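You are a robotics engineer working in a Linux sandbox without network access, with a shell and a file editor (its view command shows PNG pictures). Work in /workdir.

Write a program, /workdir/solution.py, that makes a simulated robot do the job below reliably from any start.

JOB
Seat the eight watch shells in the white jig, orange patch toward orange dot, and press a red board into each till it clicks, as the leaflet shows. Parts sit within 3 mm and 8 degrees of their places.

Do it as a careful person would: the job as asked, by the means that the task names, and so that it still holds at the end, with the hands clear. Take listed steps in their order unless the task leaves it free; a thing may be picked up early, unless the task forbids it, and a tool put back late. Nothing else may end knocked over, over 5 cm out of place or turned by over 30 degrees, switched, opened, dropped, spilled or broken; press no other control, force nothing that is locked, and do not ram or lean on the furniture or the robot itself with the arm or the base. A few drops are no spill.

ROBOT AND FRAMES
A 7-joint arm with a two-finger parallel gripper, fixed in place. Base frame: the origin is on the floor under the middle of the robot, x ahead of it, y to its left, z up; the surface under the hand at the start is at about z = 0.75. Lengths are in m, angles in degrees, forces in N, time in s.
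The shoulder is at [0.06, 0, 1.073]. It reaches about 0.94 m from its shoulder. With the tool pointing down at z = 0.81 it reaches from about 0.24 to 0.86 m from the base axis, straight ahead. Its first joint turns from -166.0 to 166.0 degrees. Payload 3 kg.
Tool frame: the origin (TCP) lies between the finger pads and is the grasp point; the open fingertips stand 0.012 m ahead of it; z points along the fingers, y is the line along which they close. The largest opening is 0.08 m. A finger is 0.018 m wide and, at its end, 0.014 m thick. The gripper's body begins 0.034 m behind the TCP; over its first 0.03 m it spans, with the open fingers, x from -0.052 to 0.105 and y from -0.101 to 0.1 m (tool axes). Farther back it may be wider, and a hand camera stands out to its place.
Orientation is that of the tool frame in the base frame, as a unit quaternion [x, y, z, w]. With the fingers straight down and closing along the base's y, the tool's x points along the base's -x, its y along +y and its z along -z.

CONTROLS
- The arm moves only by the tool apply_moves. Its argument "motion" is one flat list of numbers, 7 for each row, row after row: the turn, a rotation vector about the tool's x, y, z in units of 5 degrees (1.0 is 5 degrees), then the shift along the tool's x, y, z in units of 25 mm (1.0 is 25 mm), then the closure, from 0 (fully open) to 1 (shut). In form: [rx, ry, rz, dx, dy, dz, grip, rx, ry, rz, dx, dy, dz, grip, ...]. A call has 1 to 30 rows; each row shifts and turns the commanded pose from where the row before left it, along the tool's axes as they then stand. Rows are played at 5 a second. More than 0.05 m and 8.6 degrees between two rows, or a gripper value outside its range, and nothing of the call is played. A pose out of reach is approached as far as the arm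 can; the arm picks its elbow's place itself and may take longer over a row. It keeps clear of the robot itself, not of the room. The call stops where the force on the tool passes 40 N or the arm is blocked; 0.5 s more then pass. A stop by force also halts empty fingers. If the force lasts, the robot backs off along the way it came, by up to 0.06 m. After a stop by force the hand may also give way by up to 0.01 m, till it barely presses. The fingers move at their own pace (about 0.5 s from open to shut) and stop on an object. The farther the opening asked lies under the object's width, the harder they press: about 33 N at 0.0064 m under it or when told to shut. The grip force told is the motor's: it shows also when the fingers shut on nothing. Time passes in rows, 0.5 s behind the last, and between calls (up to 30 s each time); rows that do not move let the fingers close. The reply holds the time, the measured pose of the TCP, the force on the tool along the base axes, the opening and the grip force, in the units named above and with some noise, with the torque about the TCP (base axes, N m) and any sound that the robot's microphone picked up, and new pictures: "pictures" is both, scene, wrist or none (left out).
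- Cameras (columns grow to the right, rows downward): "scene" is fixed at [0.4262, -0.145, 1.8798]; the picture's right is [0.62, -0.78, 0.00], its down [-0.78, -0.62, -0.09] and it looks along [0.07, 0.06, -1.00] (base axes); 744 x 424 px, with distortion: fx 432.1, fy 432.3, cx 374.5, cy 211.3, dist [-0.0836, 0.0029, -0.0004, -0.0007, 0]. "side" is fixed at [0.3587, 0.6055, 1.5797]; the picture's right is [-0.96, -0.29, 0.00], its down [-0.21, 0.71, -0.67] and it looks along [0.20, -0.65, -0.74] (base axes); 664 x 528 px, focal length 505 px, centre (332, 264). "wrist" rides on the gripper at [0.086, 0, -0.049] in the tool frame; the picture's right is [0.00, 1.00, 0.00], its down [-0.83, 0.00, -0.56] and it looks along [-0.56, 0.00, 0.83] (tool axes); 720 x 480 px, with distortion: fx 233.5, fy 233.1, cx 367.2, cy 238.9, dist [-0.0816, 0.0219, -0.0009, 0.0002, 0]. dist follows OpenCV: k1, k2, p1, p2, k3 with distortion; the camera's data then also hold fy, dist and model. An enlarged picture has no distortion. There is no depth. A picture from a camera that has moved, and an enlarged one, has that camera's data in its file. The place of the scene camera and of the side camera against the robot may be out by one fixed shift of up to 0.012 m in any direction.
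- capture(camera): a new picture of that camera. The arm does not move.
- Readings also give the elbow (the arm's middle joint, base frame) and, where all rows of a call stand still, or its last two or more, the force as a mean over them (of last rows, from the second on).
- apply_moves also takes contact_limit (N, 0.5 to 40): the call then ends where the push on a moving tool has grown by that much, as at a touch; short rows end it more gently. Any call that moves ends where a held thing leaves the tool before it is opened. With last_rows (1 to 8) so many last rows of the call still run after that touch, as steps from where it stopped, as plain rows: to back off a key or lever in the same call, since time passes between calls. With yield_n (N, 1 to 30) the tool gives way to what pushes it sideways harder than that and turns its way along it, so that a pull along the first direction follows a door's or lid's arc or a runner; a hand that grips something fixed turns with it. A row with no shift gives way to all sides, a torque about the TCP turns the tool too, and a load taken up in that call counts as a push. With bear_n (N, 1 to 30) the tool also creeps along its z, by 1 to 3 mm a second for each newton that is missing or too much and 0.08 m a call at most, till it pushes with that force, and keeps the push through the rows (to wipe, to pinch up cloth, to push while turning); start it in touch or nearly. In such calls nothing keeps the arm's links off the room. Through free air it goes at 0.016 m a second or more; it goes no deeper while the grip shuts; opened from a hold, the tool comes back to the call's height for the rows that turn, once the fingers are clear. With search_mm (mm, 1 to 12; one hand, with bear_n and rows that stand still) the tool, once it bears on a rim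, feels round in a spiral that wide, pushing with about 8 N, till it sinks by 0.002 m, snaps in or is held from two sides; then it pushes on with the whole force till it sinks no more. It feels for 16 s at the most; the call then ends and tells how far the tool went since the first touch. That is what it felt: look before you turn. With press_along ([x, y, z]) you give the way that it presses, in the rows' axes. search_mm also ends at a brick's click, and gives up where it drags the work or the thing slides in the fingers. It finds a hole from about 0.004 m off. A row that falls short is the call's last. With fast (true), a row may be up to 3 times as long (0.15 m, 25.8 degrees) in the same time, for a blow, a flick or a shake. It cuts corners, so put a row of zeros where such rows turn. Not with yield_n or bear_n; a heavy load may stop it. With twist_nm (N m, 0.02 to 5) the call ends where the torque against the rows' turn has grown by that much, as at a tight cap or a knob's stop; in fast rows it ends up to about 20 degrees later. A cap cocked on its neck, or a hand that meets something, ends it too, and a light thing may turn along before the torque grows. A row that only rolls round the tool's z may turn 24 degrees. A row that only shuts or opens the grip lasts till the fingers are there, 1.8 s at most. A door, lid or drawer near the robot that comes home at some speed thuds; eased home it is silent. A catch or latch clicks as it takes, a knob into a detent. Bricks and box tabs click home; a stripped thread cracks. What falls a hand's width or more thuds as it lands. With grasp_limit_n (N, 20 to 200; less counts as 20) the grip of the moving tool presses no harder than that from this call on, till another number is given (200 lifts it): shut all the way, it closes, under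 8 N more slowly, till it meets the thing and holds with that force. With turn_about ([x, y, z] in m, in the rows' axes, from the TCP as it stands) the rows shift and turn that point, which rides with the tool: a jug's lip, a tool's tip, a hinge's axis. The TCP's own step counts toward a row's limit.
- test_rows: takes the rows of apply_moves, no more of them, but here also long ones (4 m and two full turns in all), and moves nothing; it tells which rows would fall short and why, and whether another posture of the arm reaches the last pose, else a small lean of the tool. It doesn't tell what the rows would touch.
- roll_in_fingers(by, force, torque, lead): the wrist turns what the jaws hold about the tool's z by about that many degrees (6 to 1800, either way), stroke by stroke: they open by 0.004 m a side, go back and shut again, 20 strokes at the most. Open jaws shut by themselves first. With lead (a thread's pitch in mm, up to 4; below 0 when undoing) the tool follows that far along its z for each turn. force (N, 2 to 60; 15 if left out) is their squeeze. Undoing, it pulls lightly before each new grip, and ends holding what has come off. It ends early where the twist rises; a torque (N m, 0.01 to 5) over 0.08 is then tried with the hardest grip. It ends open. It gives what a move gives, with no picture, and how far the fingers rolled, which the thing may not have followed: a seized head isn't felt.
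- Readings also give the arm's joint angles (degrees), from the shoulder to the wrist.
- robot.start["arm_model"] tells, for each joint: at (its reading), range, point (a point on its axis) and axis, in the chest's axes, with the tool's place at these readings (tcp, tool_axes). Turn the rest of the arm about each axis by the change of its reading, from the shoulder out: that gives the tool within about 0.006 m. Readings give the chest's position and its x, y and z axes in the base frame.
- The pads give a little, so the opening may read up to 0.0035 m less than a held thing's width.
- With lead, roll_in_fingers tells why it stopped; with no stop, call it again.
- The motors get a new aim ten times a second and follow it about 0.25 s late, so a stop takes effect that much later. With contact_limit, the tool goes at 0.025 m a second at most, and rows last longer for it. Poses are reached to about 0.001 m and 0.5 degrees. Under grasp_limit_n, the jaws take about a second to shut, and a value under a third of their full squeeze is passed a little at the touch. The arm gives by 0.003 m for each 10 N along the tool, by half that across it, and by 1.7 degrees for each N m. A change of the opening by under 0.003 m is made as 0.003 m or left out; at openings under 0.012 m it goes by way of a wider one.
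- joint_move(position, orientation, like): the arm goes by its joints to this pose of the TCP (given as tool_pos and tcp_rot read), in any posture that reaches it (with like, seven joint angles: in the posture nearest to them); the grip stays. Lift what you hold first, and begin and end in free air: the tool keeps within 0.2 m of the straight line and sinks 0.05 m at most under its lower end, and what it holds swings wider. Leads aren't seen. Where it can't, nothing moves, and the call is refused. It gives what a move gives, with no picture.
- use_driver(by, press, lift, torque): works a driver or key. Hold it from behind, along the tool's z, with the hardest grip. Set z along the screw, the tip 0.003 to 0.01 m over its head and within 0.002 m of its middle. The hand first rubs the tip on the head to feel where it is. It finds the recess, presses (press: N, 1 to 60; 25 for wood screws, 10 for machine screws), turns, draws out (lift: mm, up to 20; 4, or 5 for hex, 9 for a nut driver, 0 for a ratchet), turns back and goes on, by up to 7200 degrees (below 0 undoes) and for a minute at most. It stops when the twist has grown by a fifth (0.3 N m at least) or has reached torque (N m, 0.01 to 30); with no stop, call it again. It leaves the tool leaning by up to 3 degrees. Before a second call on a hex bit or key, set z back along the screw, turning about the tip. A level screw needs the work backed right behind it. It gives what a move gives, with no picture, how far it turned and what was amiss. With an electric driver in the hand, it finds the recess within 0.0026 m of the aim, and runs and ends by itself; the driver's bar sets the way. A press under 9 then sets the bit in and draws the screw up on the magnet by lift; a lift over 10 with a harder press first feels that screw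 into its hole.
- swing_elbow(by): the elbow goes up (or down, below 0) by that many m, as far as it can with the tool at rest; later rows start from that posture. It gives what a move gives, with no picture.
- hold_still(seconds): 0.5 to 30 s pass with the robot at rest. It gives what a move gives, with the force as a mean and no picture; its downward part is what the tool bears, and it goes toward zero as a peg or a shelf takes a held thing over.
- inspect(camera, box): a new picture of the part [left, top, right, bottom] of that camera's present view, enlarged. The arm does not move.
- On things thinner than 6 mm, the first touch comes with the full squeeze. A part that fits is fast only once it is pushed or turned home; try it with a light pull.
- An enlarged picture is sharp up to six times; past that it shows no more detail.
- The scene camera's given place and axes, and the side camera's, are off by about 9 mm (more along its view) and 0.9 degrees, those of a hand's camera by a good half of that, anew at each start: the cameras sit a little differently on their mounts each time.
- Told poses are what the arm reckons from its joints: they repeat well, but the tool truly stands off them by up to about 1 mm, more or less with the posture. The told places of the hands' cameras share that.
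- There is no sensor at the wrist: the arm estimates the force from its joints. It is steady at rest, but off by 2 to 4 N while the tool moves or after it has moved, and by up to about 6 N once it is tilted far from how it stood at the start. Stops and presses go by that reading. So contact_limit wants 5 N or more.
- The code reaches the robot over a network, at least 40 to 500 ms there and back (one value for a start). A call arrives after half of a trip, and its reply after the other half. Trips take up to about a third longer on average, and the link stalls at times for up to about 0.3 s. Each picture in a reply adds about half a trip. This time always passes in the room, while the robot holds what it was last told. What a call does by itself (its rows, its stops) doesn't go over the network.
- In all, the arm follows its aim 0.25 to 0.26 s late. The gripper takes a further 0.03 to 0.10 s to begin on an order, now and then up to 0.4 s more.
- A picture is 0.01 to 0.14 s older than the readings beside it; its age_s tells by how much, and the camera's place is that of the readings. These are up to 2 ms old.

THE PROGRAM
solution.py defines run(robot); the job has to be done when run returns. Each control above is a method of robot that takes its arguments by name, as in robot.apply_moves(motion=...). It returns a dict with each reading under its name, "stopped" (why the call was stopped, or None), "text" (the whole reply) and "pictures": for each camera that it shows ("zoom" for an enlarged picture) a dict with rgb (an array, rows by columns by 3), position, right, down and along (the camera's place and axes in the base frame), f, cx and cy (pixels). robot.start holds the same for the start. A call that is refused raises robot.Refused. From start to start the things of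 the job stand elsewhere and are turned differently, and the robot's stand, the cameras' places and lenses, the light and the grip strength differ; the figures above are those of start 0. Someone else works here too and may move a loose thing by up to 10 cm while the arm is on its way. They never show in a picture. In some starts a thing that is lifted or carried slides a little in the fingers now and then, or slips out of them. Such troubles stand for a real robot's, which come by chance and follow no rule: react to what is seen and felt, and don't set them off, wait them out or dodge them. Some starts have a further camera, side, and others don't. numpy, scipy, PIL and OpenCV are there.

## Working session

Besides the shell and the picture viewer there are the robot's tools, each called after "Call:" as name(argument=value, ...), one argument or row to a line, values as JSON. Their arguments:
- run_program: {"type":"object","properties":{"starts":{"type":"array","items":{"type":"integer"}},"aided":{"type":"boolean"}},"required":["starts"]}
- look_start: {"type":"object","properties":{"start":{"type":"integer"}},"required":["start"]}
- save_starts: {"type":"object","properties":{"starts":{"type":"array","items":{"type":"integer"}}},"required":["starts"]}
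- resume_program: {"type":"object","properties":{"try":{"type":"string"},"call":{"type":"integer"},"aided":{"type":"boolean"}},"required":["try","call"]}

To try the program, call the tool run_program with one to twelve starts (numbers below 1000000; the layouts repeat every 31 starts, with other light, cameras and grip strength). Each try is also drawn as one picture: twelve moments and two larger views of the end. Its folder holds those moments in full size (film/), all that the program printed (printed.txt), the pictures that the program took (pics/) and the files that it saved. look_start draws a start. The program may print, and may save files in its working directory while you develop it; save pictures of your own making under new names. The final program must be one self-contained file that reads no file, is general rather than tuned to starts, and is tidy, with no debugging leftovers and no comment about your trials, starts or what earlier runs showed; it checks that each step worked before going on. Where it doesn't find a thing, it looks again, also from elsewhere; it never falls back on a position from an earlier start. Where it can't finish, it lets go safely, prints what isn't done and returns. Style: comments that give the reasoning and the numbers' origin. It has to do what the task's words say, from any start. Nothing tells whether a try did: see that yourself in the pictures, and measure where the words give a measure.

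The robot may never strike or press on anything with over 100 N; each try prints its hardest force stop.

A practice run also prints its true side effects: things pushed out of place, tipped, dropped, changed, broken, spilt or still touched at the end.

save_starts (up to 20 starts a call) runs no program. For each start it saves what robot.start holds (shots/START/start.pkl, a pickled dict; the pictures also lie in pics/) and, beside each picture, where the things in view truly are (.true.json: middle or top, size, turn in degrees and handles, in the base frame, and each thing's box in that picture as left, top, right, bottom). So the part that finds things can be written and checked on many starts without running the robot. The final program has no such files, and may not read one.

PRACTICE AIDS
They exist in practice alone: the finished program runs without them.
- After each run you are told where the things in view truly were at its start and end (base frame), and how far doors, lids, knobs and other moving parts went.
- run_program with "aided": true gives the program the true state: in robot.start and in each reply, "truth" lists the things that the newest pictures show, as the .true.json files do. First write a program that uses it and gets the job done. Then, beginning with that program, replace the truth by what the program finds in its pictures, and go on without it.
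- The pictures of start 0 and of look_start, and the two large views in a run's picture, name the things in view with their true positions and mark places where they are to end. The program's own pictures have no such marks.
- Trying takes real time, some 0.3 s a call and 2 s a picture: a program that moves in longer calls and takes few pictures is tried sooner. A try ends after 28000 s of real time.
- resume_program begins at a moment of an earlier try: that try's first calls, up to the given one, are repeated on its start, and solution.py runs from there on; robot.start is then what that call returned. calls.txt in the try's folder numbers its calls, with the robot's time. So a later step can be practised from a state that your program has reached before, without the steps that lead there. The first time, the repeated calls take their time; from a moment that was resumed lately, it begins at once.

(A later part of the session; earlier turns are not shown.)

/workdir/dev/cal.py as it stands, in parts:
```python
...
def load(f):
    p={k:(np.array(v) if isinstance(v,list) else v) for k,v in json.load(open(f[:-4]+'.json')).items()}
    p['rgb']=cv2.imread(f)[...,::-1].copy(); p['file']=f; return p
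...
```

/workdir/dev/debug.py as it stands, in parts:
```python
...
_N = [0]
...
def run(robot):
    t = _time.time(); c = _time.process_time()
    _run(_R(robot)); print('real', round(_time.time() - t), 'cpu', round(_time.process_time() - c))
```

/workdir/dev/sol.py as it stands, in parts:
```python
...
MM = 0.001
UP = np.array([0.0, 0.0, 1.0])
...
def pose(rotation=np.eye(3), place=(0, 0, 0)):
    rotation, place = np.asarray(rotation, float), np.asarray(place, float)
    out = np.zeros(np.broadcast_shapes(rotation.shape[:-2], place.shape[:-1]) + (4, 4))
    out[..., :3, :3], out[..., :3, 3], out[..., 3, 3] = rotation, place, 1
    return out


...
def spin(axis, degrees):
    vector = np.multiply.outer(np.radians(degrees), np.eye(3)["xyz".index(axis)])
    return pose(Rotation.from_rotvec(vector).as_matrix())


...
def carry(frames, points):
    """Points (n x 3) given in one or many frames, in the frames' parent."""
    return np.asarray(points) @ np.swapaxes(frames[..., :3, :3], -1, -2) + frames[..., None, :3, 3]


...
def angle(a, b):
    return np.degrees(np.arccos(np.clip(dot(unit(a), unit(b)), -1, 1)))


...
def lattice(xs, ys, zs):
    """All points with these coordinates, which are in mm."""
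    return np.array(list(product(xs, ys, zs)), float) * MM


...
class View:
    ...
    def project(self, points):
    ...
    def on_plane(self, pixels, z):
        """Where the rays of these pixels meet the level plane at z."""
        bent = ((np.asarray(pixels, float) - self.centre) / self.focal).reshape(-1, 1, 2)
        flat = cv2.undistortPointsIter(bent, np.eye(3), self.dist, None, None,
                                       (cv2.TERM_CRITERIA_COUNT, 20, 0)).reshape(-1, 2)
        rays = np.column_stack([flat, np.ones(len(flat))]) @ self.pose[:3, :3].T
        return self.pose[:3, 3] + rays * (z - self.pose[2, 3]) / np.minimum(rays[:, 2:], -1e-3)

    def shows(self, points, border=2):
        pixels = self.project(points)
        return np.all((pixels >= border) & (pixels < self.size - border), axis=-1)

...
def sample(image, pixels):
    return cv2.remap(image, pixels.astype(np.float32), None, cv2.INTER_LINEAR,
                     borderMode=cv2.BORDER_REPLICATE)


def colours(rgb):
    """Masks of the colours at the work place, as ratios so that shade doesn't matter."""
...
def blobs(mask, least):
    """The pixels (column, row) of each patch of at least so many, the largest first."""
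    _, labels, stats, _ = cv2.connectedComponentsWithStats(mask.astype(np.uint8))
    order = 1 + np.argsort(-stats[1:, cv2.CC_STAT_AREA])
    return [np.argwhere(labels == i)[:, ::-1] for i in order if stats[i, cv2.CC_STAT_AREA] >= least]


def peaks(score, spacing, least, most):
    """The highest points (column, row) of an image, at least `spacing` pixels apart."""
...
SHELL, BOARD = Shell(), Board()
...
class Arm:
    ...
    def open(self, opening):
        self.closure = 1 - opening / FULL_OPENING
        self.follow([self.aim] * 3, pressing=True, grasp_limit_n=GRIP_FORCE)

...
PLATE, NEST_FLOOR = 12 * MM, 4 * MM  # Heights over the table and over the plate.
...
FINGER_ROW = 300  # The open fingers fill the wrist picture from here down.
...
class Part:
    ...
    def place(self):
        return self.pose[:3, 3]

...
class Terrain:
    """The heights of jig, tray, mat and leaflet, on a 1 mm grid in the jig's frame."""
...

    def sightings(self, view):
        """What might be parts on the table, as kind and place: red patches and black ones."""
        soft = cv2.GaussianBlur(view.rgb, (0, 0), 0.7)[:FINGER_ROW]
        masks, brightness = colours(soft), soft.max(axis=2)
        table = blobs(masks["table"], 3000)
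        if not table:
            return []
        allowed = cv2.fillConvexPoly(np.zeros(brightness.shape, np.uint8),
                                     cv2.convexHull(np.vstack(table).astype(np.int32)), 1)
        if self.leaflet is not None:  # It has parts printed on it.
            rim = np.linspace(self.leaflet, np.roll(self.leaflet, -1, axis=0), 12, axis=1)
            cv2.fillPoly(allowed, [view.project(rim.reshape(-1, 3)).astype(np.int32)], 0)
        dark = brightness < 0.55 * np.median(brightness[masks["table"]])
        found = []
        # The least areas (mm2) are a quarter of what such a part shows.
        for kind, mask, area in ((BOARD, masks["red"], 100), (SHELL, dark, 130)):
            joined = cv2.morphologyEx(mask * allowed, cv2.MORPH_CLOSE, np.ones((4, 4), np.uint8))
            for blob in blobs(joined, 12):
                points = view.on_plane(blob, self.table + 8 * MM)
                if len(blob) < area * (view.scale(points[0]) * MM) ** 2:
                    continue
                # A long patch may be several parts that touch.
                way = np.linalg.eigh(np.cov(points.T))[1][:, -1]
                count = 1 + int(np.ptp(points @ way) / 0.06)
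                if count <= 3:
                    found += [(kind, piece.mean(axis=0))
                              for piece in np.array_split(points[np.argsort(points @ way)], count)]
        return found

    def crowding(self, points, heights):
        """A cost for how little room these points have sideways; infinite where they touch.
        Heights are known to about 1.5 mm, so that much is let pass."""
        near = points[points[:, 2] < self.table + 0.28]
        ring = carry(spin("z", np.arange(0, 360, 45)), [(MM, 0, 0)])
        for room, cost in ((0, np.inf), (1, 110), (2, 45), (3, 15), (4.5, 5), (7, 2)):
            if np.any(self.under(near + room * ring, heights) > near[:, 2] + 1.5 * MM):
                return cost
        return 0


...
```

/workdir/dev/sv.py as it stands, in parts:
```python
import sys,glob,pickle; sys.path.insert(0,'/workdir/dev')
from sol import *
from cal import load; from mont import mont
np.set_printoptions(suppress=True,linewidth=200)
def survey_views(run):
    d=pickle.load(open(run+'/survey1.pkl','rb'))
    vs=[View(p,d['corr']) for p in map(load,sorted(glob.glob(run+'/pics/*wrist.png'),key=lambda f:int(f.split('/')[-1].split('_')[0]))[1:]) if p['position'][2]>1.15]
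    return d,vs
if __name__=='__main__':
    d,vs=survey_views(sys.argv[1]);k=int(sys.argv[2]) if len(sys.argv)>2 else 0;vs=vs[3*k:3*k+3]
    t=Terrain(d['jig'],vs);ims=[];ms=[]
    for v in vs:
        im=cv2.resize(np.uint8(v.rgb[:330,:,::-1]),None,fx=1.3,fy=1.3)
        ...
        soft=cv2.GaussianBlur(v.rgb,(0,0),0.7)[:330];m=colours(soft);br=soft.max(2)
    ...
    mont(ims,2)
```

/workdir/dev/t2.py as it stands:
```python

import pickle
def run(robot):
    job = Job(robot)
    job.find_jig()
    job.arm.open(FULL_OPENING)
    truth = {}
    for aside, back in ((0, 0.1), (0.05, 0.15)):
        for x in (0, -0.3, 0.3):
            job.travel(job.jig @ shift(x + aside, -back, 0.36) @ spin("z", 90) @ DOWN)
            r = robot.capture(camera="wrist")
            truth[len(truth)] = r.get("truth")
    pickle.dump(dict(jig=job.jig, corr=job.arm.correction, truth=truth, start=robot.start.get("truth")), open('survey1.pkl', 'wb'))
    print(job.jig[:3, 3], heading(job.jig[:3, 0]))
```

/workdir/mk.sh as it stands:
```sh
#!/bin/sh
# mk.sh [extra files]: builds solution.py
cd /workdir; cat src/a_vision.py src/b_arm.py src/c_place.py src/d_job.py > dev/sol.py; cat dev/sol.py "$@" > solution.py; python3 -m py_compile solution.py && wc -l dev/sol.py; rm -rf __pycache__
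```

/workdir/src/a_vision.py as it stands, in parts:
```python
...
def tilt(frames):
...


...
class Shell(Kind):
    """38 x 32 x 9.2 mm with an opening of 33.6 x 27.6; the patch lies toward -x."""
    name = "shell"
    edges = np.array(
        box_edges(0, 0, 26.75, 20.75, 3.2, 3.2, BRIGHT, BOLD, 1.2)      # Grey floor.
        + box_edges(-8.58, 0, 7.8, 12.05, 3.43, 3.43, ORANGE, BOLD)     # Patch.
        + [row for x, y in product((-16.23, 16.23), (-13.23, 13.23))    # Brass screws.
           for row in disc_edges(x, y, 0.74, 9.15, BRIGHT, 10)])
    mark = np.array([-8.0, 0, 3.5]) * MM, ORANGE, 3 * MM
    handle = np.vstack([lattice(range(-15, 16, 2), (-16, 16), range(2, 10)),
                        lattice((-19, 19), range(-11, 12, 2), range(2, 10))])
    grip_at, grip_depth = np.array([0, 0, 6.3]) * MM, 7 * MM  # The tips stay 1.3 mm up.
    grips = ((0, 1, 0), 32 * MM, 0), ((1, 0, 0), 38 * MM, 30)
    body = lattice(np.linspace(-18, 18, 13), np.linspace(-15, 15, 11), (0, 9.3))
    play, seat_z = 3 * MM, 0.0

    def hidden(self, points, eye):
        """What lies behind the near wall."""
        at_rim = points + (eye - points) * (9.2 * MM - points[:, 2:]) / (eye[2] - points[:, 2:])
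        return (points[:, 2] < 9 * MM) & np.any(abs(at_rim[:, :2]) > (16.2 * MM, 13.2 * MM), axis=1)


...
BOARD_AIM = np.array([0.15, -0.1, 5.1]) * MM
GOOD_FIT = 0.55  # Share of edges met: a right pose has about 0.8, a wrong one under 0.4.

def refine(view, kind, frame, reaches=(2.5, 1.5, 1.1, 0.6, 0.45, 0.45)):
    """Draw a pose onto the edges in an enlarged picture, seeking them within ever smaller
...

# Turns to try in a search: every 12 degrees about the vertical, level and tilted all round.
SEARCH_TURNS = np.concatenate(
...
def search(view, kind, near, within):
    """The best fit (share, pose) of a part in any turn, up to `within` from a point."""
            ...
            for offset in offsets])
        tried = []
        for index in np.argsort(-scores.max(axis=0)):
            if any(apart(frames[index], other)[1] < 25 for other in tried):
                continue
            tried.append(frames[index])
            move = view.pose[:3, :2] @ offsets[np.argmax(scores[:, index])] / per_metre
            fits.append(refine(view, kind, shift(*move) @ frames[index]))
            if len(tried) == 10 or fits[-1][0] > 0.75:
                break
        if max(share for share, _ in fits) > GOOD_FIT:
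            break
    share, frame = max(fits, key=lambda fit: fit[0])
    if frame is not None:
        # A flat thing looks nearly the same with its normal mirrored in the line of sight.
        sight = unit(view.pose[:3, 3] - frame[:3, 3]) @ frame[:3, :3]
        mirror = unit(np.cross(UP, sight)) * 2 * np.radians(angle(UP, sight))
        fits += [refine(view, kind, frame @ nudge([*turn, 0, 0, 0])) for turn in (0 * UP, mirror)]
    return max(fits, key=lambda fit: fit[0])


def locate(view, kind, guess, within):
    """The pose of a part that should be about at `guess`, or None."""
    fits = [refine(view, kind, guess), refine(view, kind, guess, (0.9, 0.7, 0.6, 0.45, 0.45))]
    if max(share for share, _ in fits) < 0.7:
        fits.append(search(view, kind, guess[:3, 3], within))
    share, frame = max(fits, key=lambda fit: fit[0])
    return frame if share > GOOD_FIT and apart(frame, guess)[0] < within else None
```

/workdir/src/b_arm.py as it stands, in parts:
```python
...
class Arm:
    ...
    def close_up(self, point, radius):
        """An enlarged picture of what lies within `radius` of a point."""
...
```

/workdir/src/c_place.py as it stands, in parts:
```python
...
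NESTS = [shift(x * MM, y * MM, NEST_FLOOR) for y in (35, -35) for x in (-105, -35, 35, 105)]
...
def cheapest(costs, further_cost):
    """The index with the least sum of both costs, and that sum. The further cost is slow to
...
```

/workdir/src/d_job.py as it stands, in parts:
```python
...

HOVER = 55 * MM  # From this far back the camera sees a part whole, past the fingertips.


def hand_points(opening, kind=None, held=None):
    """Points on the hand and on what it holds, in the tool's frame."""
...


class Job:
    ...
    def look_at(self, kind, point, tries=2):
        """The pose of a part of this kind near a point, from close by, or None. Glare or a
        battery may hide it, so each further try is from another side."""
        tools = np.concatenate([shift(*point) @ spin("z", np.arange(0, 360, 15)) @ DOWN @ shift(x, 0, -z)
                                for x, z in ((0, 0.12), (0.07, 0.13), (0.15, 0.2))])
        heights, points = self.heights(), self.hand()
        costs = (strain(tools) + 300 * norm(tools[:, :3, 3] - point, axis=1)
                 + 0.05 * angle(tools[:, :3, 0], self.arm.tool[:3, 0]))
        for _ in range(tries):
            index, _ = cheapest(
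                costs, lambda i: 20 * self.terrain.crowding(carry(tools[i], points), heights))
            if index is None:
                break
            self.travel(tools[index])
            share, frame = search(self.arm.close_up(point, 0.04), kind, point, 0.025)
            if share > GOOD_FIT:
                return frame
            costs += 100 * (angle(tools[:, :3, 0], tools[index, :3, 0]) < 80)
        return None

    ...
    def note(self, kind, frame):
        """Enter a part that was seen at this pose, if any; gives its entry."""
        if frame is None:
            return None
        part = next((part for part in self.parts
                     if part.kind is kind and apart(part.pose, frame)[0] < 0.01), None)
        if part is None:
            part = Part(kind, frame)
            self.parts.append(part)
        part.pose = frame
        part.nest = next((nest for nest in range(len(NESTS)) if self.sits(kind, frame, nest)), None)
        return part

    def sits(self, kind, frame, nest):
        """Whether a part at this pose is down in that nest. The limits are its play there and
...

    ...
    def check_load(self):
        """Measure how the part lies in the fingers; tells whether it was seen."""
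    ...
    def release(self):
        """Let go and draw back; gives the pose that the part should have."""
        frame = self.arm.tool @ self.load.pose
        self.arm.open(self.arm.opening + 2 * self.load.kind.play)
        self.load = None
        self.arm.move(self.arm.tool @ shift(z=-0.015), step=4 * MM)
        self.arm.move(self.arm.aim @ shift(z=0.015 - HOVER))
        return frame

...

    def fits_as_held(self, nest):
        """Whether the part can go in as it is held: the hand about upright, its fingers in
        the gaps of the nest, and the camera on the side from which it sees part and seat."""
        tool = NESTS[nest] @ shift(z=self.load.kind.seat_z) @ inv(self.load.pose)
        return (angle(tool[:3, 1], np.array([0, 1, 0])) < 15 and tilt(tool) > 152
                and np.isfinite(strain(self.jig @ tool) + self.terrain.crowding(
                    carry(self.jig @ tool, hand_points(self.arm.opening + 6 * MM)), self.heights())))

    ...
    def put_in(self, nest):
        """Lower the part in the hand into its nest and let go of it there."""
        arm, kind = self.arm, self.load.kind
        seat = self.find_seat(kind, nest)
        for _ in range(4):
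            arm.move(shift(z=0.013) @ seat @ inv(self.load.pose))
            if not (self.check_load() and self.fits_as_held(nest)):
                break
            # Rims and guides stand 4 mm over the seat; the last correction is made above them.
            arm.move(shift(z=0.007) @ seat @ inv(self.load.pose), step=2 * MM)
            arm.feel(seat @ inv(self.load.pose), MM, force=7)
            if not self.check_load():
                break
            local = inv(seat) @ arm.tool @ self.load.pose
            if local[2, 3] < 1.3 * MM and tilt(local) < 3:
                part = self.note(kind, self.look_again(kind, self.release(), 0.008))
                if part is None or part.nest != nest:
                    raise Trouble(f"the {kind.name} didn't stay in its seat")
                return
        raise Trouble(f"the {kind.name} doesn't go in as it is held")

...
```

View /tmp/m.png

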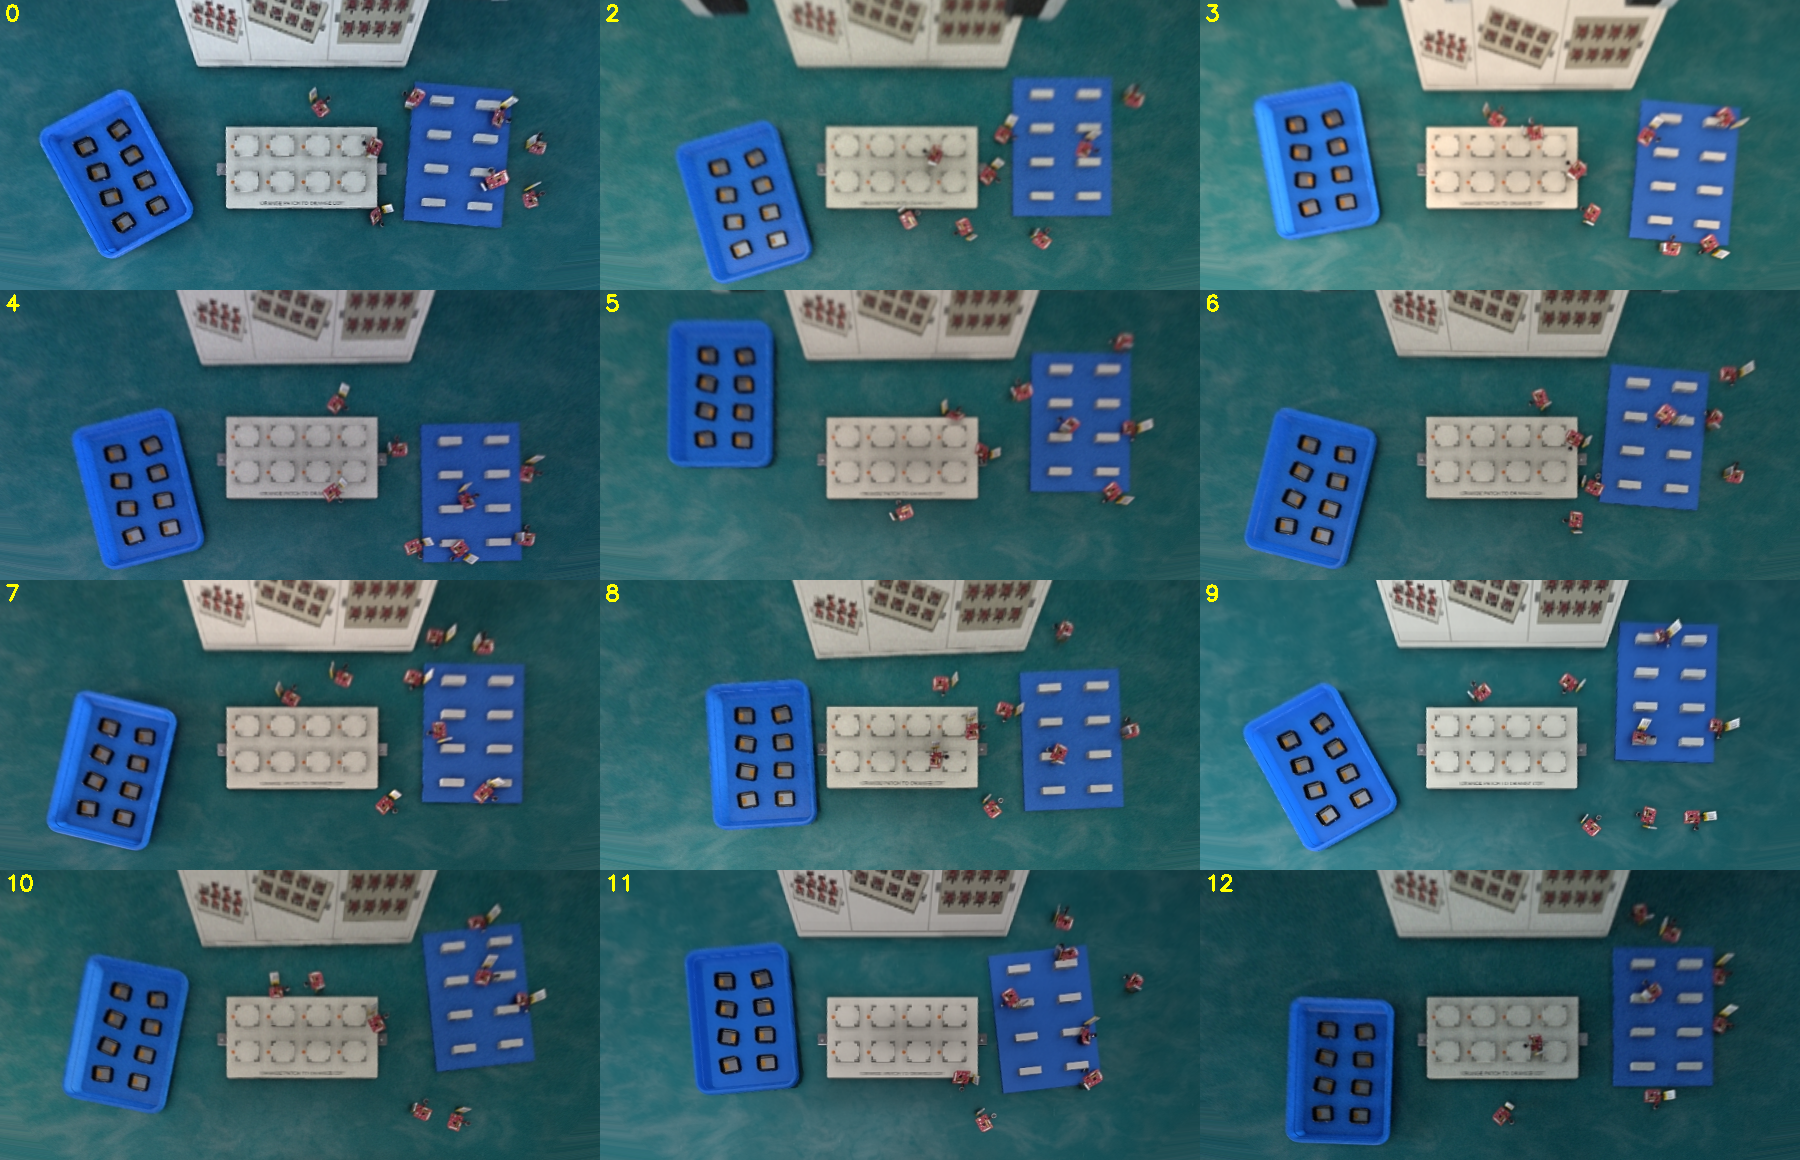

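```bash
cd /workdir && python3 - <<'EOF'
import re
s=open('src/c_place.py').read()
a=s.index("    def sightings(self, view):"); b=s.index("    def crowding(")
new='''    def sightings(self, view):
        """What might be parts on the table, as kind and place. They are sought in a top view
        with 2 mm cells: a board is a red patch, a shell a grey one that is dim all round."""
        rgb = cv2.GaussianBlur(view.rgb, (0, 0), 0.6)
        table = blobs(colours(rgb)["table"][:FINGER_ROW], 3000)
        if not table:
            return []
        allowed = cv2.fillConvexPoly(np.zeros(rgb.shape[:2], np.float32),
                                     cv2.convexHull(np.vstack(table).astype(np.int32)), 1)
        if self.leaflet is not None:  # It has parts printed on it.
            rim = np.linspace(self.leaflet, np.roll(self.leaflet, -1, axis=0), 12, axis=1)
            cv2.fillPoly(allowed, [view.project(rim.reshape(-1, 3)).astype(np.int32)], 0)
        grid = carry(self.jig, np.dstack(np.meshgrid(*(np.arange(-n, n, 2) * MM for n in self.MIDDLE),
                                                     [6 * MM - PLATE])))
        pixels = view.project(grid)
        allowed = (sample(allowed, pixels) > 0.5) & view.shows(grid) & (angle(view.pose[:3, 3] - grid, UP) < 58)
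        top = sample(rgb, pixels)
        masks, brightness = colours(top), top.max(axis=2)
        plate = sample(rgb, view.project(carry(self.jig, lattice(range(-140, 141, 5), (-64, 0, 64), [0])))[None])
        dim = masks["pale"] & (brightness < DIM * np.median(plate.max(axis=2)))
        found = []
        for kind, mask, least in ((BOARD, masks["red"], LB), (SHELL, dim, LS)):
            share = cv2.GaussianBlur(np.float32(mask & allowed), (0, 0), SIG)
            for column, row in peaks(share, 15, least, 24):
                point = grid[row, column]
                # What lies on the jig is seen farther off than it is.
                raised = view.on_plane([pixels[row, column]], point[2] + PLATE + NEST_FLOOR)[0]
                on_jig = np.all(abs(carry(inv(self.jig), [raised])[0, :2]) < (0.145, 0.075))
                found.append((kind, raised if on_jig else point, share[row, column]))
        return found

'''
open('/tmp/c_try.py','w').write(s[:a]+new+s[b:])
EOF
cat src/a_vision.py src/b_arm.py /tmp/c_try.py src/d_job.py > dev/sol.py
cat > /tmp/e2.py <<'EOF'
import sys,time; sys.path.insert(0,'/workdir/dev')
from sv import *
import sol
D=[]
for s in (0,2,3,4,5,6,7,8,9,10,11,12):
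    d,vs=survey_views(f'runs/010_start{s}')
    tr={}
    for k in d['truth']:
        for t in d['truth'][k]:
            c=np.array(t['centre']); 
            if 'board' in t['name']: c=c-spin('z',t['yaw'])[:3,:3]@[.0073,-.0071,0]
            tr[tuple(t['centre'])]=('board' if 'board' in t['name'] else 'shell',c,t['yaw'])
    D.append((s,d,vs,list(tr.values()),Terrain(d['jig'],vs[:3])))
for DIM,SIG in ((0.55,5),(0.7,5),(0.7,6),(0.85,5)):
    sol.DIM,sol.SIG,sol.LB,sol.LS=DIM,SIG,0.02,0.1
    st={k:dict(t=[],f=[],e=[],best=[]) for k in('board','shell')}
    for s,d,vs,tr,T in D:
        best={}
        for i,v in enumerate(vs[:3]):
            used=set()
            for k,p,sc in T.sightings(v):
                ds=[norm((c-p)[:2]) if n==k.name else 9 for n,c,_ in tr]; j=int(np.argmin(ds))
                if ds[j]<0.022 and j not in used: st[k.name]['t'].append(sc); st[k.name]['e'].append(ds[j]); used.add(j); best[j]=max(best.get(j,0),sc)
                elif k is BOARD or min(norm((c-p)[:2]) for n,c,_ in tr if n=='board')>0.035: st[k.name]['f'].append((round(float(sc),2),s,i,(carry(inv(d['jig']),[p])[0,:2]*1000).round().tolist()))
        for j,(n,c,_) in enumerate(tr): st[n]['best'].append(best.get(j,0))
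    print('DIM',DIM,'SIG',SIG)
    for k,x in st.items(): print(' ',k,'best-view low',np.sort(x['best'])[:5].round(2),'all pct',np.percentile(x['t'],[1,10,50]).round(2),'err',np.percentile(x['e'],[50,95,100]).round(3),'false',len(x['f']),sorted(x['f'])[::-1][:4])
EOF
time python3 /tmp/e2.py
```

```text
DIM 0.55 SIG 5
  board best-view low [0.35 0.39 0.41 0.41 0.42] all pct [0.11 0.38 0.51] err [0.006 0.013 0.018] false 536 [(0.13, 0, 0, [420.0, -30.0]), (0.12, 11, 1, [102.0, -94.0]), (0.09, 11, 1, [200.0, 88.0]), (0.09, 7, 0, [342.0, -102.0])]
  shell best-view low [0.11 0.13 0.14 0.15 0.15] all pct [0.12 0.18 0.35] err [0.007 0.014 0.019] false 179 [(0.59, 8, 2, [162.0, -6.0]), (0.55, 11, 2, [162.0, -8.0]), (0.54, 11, 1, [-156.0, -6.0]), (0.54, 6, 2, [162.0, -4.0])]
DIM 0.7 SIG 5
  board best-view low [0.35 0.39 0.41 0.41 0.42] all pct [0.11 0.38 0.51] err [0.006 0.013 0.018] false 536 [(0.13, 0, 0, [420.0, -30.0]), (0.12, 11, 1, [102.0, -94.0]), (0.09, 11, 1, [200.0, 88.0]), (0.09, 7, 0, [342.0, -102.0])]
  shell best-view low [0.18 0.18 0.2  0.28 0.28] all pct [0.18 0.31 0.6 ] err [0.003 0.012 0.017] false 256 [(0.69, 7, 2, [164.0, -8.0]), (0.67, 4, 2, [164.0, -2.0]), (0.65, 6, 2, [162.0, -6.0]), (0.65, 5, 1, [-156.0, -6.0])]
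DIM 0.7 SIG 6
  board best-view low [0.26 0.29 0.31 0.32 0.32] all pct [0.14 0.29 0.41] err [0.006 0.013 0.018] false 587 [(0.12, 0, 0, [362.0, -30.0]), (0.11, 11, 1, [102.0, -94.0]), (0.11, 0, 0, [422.0, -30.0]), (0.1, 7, 0, [340.0, -94.0])]
  shell best-view low [0.14 0.16 0.17 0.23 0.24] all pct [0.16 0.27 0.49] err [0.003 0.01  0.017] false 232 [(0.58, 4, 2, [166.0, 0.0]), (0.57, 7, 2, [162.0, -8.0]), (0.54, 6, 2, [162.0, -6.0]), (0.53, 5, 1, [-156.0, -6.0])]
DIM 0.85 SIG 5
  board best-view low [0.35 0.39 0.41 0.41 0.42] all pct [0.11 0.38 0.51] err [0.006 0.013 0.018] false 536 [(0.13, 0, 0, [420.0, -30.0]), (0.12, 11, 1, [102.0, -94.0]), (0.09, 11, 1, [200.0, 88.0]), (0.09, 7, 0, [342.0, -102.0])]
  shell best-view low [0.3  0.4  0.41 0.42 0.43] all pct [0.35 0.46 0.66] err [0.003 0.01  0.017] false 314 [(0.99, 11, 0, [4.0, -5.0]), (0.97, 11, 0, [52.0, -5.0]), (0.96, 8, 0, [15.0, -3.0]), (0.93, 5, 0, [25.0, -3.0])]
real	0m22.696s
user	0m22.139s
sys	0m1.339s
```

```bash
cd /workdir && python3 - <<'EOF'
s=open('/tmp/c_try.py').read()
a=s.index("        plate = sample(rgb"); b=s.index("            for column, row in peaks")
new='''        # A shell's wall is a dark groove, about 17 mm from its middle.
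        ground = cv2.morphologyEx(brightness, cv2.MORPH_CLOSE, np.ones((CL, CL)))
        ring = np.float32(abs(norm(np.indices((25, 25)) - 12, axis=0) - 8.5) < 1.5)
        walled = cv2.filter2D(np.float32(brightness < DIM * ground), -1, ring / ring.sum())
        red, grey = (cv2.GaussianBlur(np.float32(masks[name]), (0, 0), size)
                     for name, size in (("red", 5), ("pale", SIG)))
        found = []
        for kind, share, least in ((BOARD, red * allowed, LB), (SHELL, grey * walled * allowed, LS)):
'''
open('/tmp/c_try2.py','w').write(s[:a]+new+s[b:])
e=open('/tmp/e2.py').read()
e=e.replace("for DIM,SIG in ((0.55,5),(0.7,5),(0.7,6),(0.85,5)):","for DIM,SIG,sol.CL in ((0.7,4,11),(0.7,4,27),(0.6,4,27),(0.7,3,27)):").replace("0.02,0.1","0.17,0.05").replace("print('DIM',DIM,","print('DIM',DIM,sol.CL,")
open('/tmp/e2.py','w').write(e)
EOF
cat src/a_vision.py src/b_arm.py /tmp/c_try2.py src/d_job.py > dev/sol.py; python3 /tmp/e2.py | grep -v '  board'
```

```text
DIM 0.7 11 SIG 4
  shell best-view low [0.42 0.42 0.43 0.43 0.44] all pct [0.33 0.43 0.64] err [0.002 0.007 0.013] false 360 [(0.41, 8, 1, [-140.0, -48.0]), (0.39, 0, 2, [144.0, -68.0]), (0.38, 0, 1, [113.0, 26.0]), (0.36, 6, 1, [129.0, -65.0])]
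DIM 0.7 27 SIG 4
  shell best-view low [0.51 0.54 0.54 0.55 0.55] all pct [0.46 0.58 0.77] err [0.003 0.009 0.015] false 302 [(0.66, 6, 2, [168.0, -8.0]), (0.64, 11, 2, [166.0, -8.0]), (0.62, 6, 1, [186.0, 28.0]), (0.52, 6, 0, [164.0, -8.0])]
DIM 0.6 27 SIG 4
  shell best-view low [0.49 0.51 0.51 0.52 0.52] all pct [0.35 0.53 0.72] err [0.003 0.008 0.015] false 304 [(0.65, 6, 2, [168.0, -8.0]), (0.63, 11, 2, [168.0, -10.0]), (0.59, 6, 1, [184.0, 28.0]), (0.52, 6, 0, [164.0, -8.0])]
DIM 0.7 27 SIG 3
  shell best-view low [0.66 0.67 0.67 0.68 0.69] all pct [0.6  0.73 0.89] err [0.003 0.009 0.015] false 296 [(0.79, 6, 2, [170.0, -8.0]), (0.77, 11, 2, [168.0, -8.0]), (0.75, 6, 1, [186.0, 28.0]), (0.61, 6, 0, [166.0, -8.0])]
```

```bash
cd /workdir && python3 - <<'EOF'
s=open('/tmp/c_try2.py').read()
a=s.index("        ring = np.float32"); b=s.index("        red, grey =")
new='''        groove = cv2.dilate(np.float32(brightness < DIM * ground), np.ones((DL, DL)))
        ring = np.float32(abs(norm(np.indices((25, 25)) - 12, axis=0) - 8.5) < 0.5)
        walled = cv2.filter2D(groove, -1, ring / ring.sum()) ** PW
'''
open('/tmp/c_try3.py','w').write(s[:a]+new+s[b:])
e=open('/tmp/e2.py').read()
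e=e.replace("for DIM,SIG,sol.CL in ((0.7,4,11),(0.7,4,27),(0.6,4,27),(0.7,3,27)):","for DIM,SIG,sol.CL,sol.DL,sol.PW in ((0.7,3,11,3,2),(0.7,3,11,5,3),(0.6,3,11,3,2),(0.7,3,9,3,2)):")
open('/tmp/e2.py','w').write(e)
EOF
cat src/a_vision.py src/b_arm.py /tmp/c_try3.py src/d_job.py > dev/sol.py; python3 /tmp/e2.py | grep -v '  board'
```

```text
DIM 0.7 11 SIG 3
  shell best-view low [0.7  0.7  0.72 0.72 0.73] all pct [0.56 0.73 0.94] err [0.003 0.008 0.015] false 343 [(0.5, 4, 2, [166.0, -4.0]), (0.33, 11, 2, [142.0, -22.0]), (0.33, 8, 1, [-140.0, -50.0]), (0.31, 0, 2, [144.0, -70.0])]
DIM 0.7 11 SIG 3
  shell best-view low [0.74 0.77 0.77 0.78 0.78] all pct [0.58 0.79 0.95] err [0.003 0.009 0.017] false 329 [(0.42, 9, 2, [-63.0, 31.0]), (0.39, 12, 2, [-61.0, 33.0]), (0.39, 12, 2, [-61.0, -36.0]), (0.39, 9, 2, [6.0, 31.0])]
DIM 0.6 11 SIG 3
  shell best-view low [0.4  0.48 0.54 0.6  0.68] all pct [0.35 0.59 0.88] err [0.003 0.008 0.015] false 226 [(0.32, 4, 2, [168.0, -6.0]), (0.27, 0, 2, [146.0, -68.0]), (0.22, 8, 1, [-140.0, -42.0]), (0.21, 11, 2, [-87.0, -42.0])]
DIM 0.7 9 SIG 3
  shell best-view low [0.57 0.58 0.59 0.7  0.7 ] all pct [0.37 0.7  0.94] err [0.003 0.009 0.015] false 317 [(0.4, 4, 2, [166.0, -6.0]), (0.3, 11, 2, [142.0, -22.0]), (0.29, 9, 2, [-61.0, 29.0]), (0.29, 9, 2, [-61.0, -40.0])]
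```

```bash
cd /workdir && ls -l --time-style=full-iso runs/010_start*/printed.txt | awk '{print $7,$9}' | sort | sed -n '1p;$p'; ls -l --time-style=full-iso dev/t2.py | awk '{print $7}'; python3 - <<'EOF'
def sub(f,a,b,n=1):
    s=open(f).read(); assert s.count(a)==n,(f,a,s.count(a)); open(f,'w').write(s.replace(a,b))
s=open('src/c_place.py').read()
a=s.index("    def sightings(self, view):"); b=s.index("    def crowding(")
new='''    def table_mask(self, view):
        """Where a picture shows the table and what lies on it, less the leaflet and its drawings."""
        mask = np.zeros(view.rgb.shape[:2], np.float32)
        table = blobs(colours(view.rgb)["table"][:FINGER_ROW], 3000)
        if table:
            cv2.fillConvexPoly(mask, cv2.convexHull(np.vstack(table).astype(np.int32)), 1)
        if self.leaflet is not None:
            rim = np.linspace(self.leaflet, np.roll(self.leaflet, -1, axis=0), 12, axis=1)
            cv2.fillPoly(mask, [view.project(rim.reshape(-1, 3)).astype(np.int32)], 0)
        return mask

    def sightings(self, view):
        """What might be parts, as kind and place. They are sought in a top view with 2 mm cells:
        a board is a red patch, a shell a grey one with a dark wall about 17 mm from its middle."""
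        across = (np.arange(-half, half, 2) * MM for half in self.MIDDLE)
        grid = carry(self.jig, np.dstack(np.meshgrid(*across, [6 * MM - PLATE])))
        pixels = view.project(grid)
        allowed = ((sample(self.table_mask(view), pixels) > 0.5) & view.shows(grid)
                   & (angle(view.pose[:3, 3] - grid, UP) < 58))
        top = sample(cv2.GaussianBlur(view.rgb, (0, 0), 0.6), pixels)
        masks, brightness = colours(top), top.max(axis=2)
        dark = brightness < 0.7 * cv2.morphologyEx(brightness, cv2.MORPH_CLOSE, np.ones((11, 11)))
        ring = np.float32(abs(norm(np.indices((25, 25)) - 12, axis=0) - 8.5) < 0.5)
        wall = cv2.filter2D(cv2.dilate(np.float32(dark), np.ones((3, 3))), -1, ring / ring.sum())
        red, grey = (cv2.GaussianBlur(np.float32(masks[name]), (0, 0), size)
                     for name, size in (("red", 5), ("pale", 3)))
        found = []
        # The limits lie midway between what parts score (over 0.3 and 0.6) and other things.
        for kind, score, least in ((BOARD, red, 0.17), (SHELL, grey * wall ** 2, 0.45)):
            for column, row in peaks(score * allowed, 15, least, 16):
                point = grid[row, column]
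                # What lies on the jig seems farther off than it is.
                raised = view.on_plane([pixels[row, column]], point[2] + PLATE + NEST_FLOOR)[0]
                on_jig = np.all(abs(carry(inv(self.jig), [raised])[0, :2]) < (0.145, 0.075))
                found.append((kind, raised if on_jig else point))
        return found

'''
open('src/c_place.py','w').write(s[:a]+new+s[b:])
A='src/a_vision.py'; J='src/d_job.py'; B='src/b_arm.py'
sub(A,"np.array([0, 0, 6.3]) * MM, 7 * MM  # The tips stay 1.3 mm up.","np.array([0, 0, 7.0]) * MM, 7.2 * MM  # The tips stay 2.2 mm up.")
sub(A,"GOOD_FIT = 0.55  # Share of edges met: a right pose has about 0.8, a wrong one under 0.4.",
"# Shares of edges met: a right pose in plain view has over 0.75, a wrong one under 0.4.\nFAIR_FIT, GOOD_FIT = 0.55, 0.72")
sub(A,"if len(tried) == 10 or fits[-1][0] > 0.75:","if len(tried) == 10 or fits[-1][0] > GOOD_FIT:")
sub(A,"        if max(share for share, _ in fits) > GOOD_FIT:\n            break\n    share, frame = max(fits, key=lambda fit: fit[0])\n    if frame is not None:","        if best_fit(fits)[0] > FAIR_FIT:\n            break\n    frame = best_fit(fits)[1]\n    if frame is not None:")
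sub(A,"for turn in (0 * UP, mirror)]\n    return max(fits, key=lambda fit: fit[0])","for turn in (0 * UP, mirror)]\n        fits.append(refine(view, kind, best_fit(fits)[1]))  # The distance settles slowest.\n    return best_fit(fits)")
sub(A,"""    if max(share for share, _ in fits) < 0.7:
        fits.append(search(view, kind, guess[:3, 3], within))
    share, frame = max(fits, key=lambda fit: fit[0])
    return frame if share > GOOD_FIT and""","""    if best_fit(fits)[0] < GOOD_FIT:
        fits.append(search(view, kind, guess[:3, 3], within))
    share, frame = best_fit(fits)
    return frame if share > FAIR_FIT and""")
sub(A,"# Turns to try in a search","def best_fit(fits):\n    return max(fits, key=lambda fit: fit[0])\n\n\n# Turns to try in a search")
sub(J,"""        for _ in range(tries):
            index, _ = cheapest(""","""        fits = [(FAIR_FIT, None)]
        for _ in range(tries):
            index, _ = cheapest(""")
sub(J,"""            share, frame = search(self.arm.close_up(point, 0.04), kind, point, 0.025)
            if share > GOOD_FIT:
                return frame
            costs += 100 * (angle(tools[:, :3, 0], tools[index, :3, 0]) < 80)
        return None""","""            fits.append(search(self.arm.close_up(point, 0.04), kind, point, 0.025))
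            if fits[-1][0] > GOOD_FIT:
                break
            costs += 100 * (angle(tools[:, :3, 0], tools[index, :3, 0]) < 80)
        return best_fit(fits)[1]""")
sub(J,"""        part.pose = frame
        part.nest = next((nest for nest in range(len(NESTS)) if self.sits(kind, frame, nest)), None)
        return part""","""        if not part.clicked:  # Lifting a board that has clicked would take its shell along.
            part.pose = frame
            part.nest = next((nest for nest in range(len(NESTS)) if self.sits(kind, frame, nest)), None)
        return part""")
sub(J,"HOVER = 55 * MM  # From this far back the camera sees a part whole, past the fingertips.\n",
"HOVER = 55 * MM   # From this far back the camera sees a part whole, past the fingertips.\nLET_GO = 11 * MM  # Opened by this, the fingers clear a nest's floor, 7.6 mm wider than a shell.\n")
sub(J,"self.arm.open(self.arm.opening + 2 * self.load.kind.play)","self.arm.open(self.arm.opening + LET_GO)")
sub(J,"def fits_as_held(self, nest):","def fits_as_held(self, nest, slack=0):")
sub(J,"< 15 and tilt(tool) > 152","< 16 + slack and tilt(tool) > 152 - slack")
sub(J,"hand_points(self.arm.opening + 6 * MM)","hand_points(self.arm.opening + LET_GO)")
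sub(J,"if not (self.check_load() and self.fits_as_held(nest)):\n                break","if not (self.check_load() and self.fits_as_held(nest, slack=6)):\n                break")
EOF
./mk.sh dev/debug.py && python3 dev/sv.py runs/008_start1 3
```

```text
08:59:55.799054988 runs/010_start8/printed.txt
09:00:22.487360337 runs/010_start10/printed.txt
08:59:10.219976037
1340 dev/sol.py
```

View /tmp/m.png

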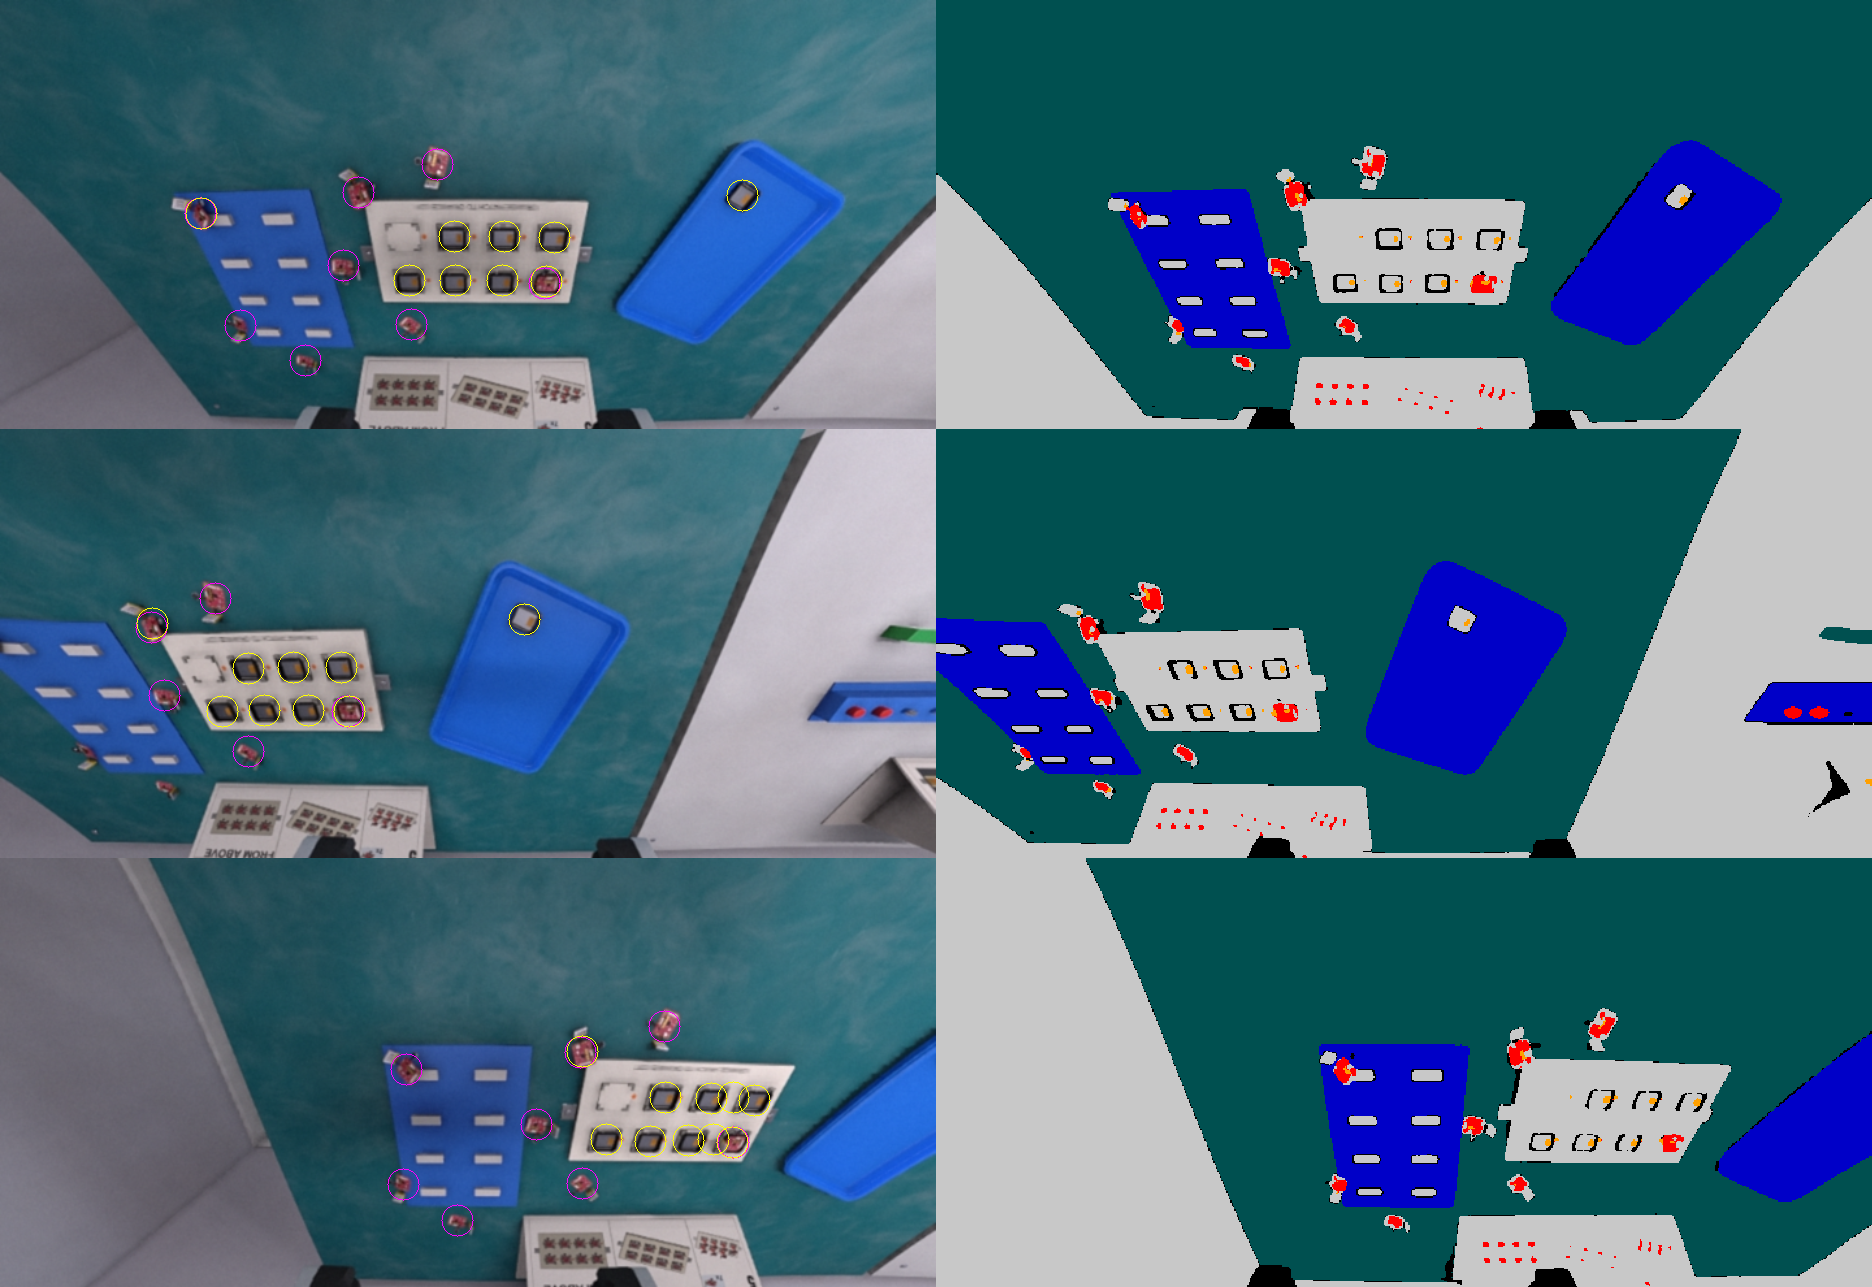

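```bash
cd /workdir && sed -i 's/grid, UP) < 58))/grid, UP) < 52))/' src/c_place.py && python3 - <<'EOF'
s=open('dev/debug.py').read()
s=s.replace("_J = []\n","""_J = []
_pr, _log, _TR = print, open('log.txt', 'w'), []
def print(*a):
    _pr(*a, file=_log, flush=True)
    if str(a[0]).startswith(('Trouble', 'While')): _TR.append(a); _pr('      ^^^^ at #%d' % _N[0], file=_log)
    if str(a[0]).startswith(('Not done', 'All eight', 'real')): _pr(*a)
""",1)
s=s.replace("'cpu', round(_time.process_time() - c))","'cpu', round(_time.process_time() - c), 'troubles', len(_TR))")
open('dev/debug.py','w').write(s)
EOF
./mk.sh dev/debug.py
```

```text
1340 dev/sol.py
```

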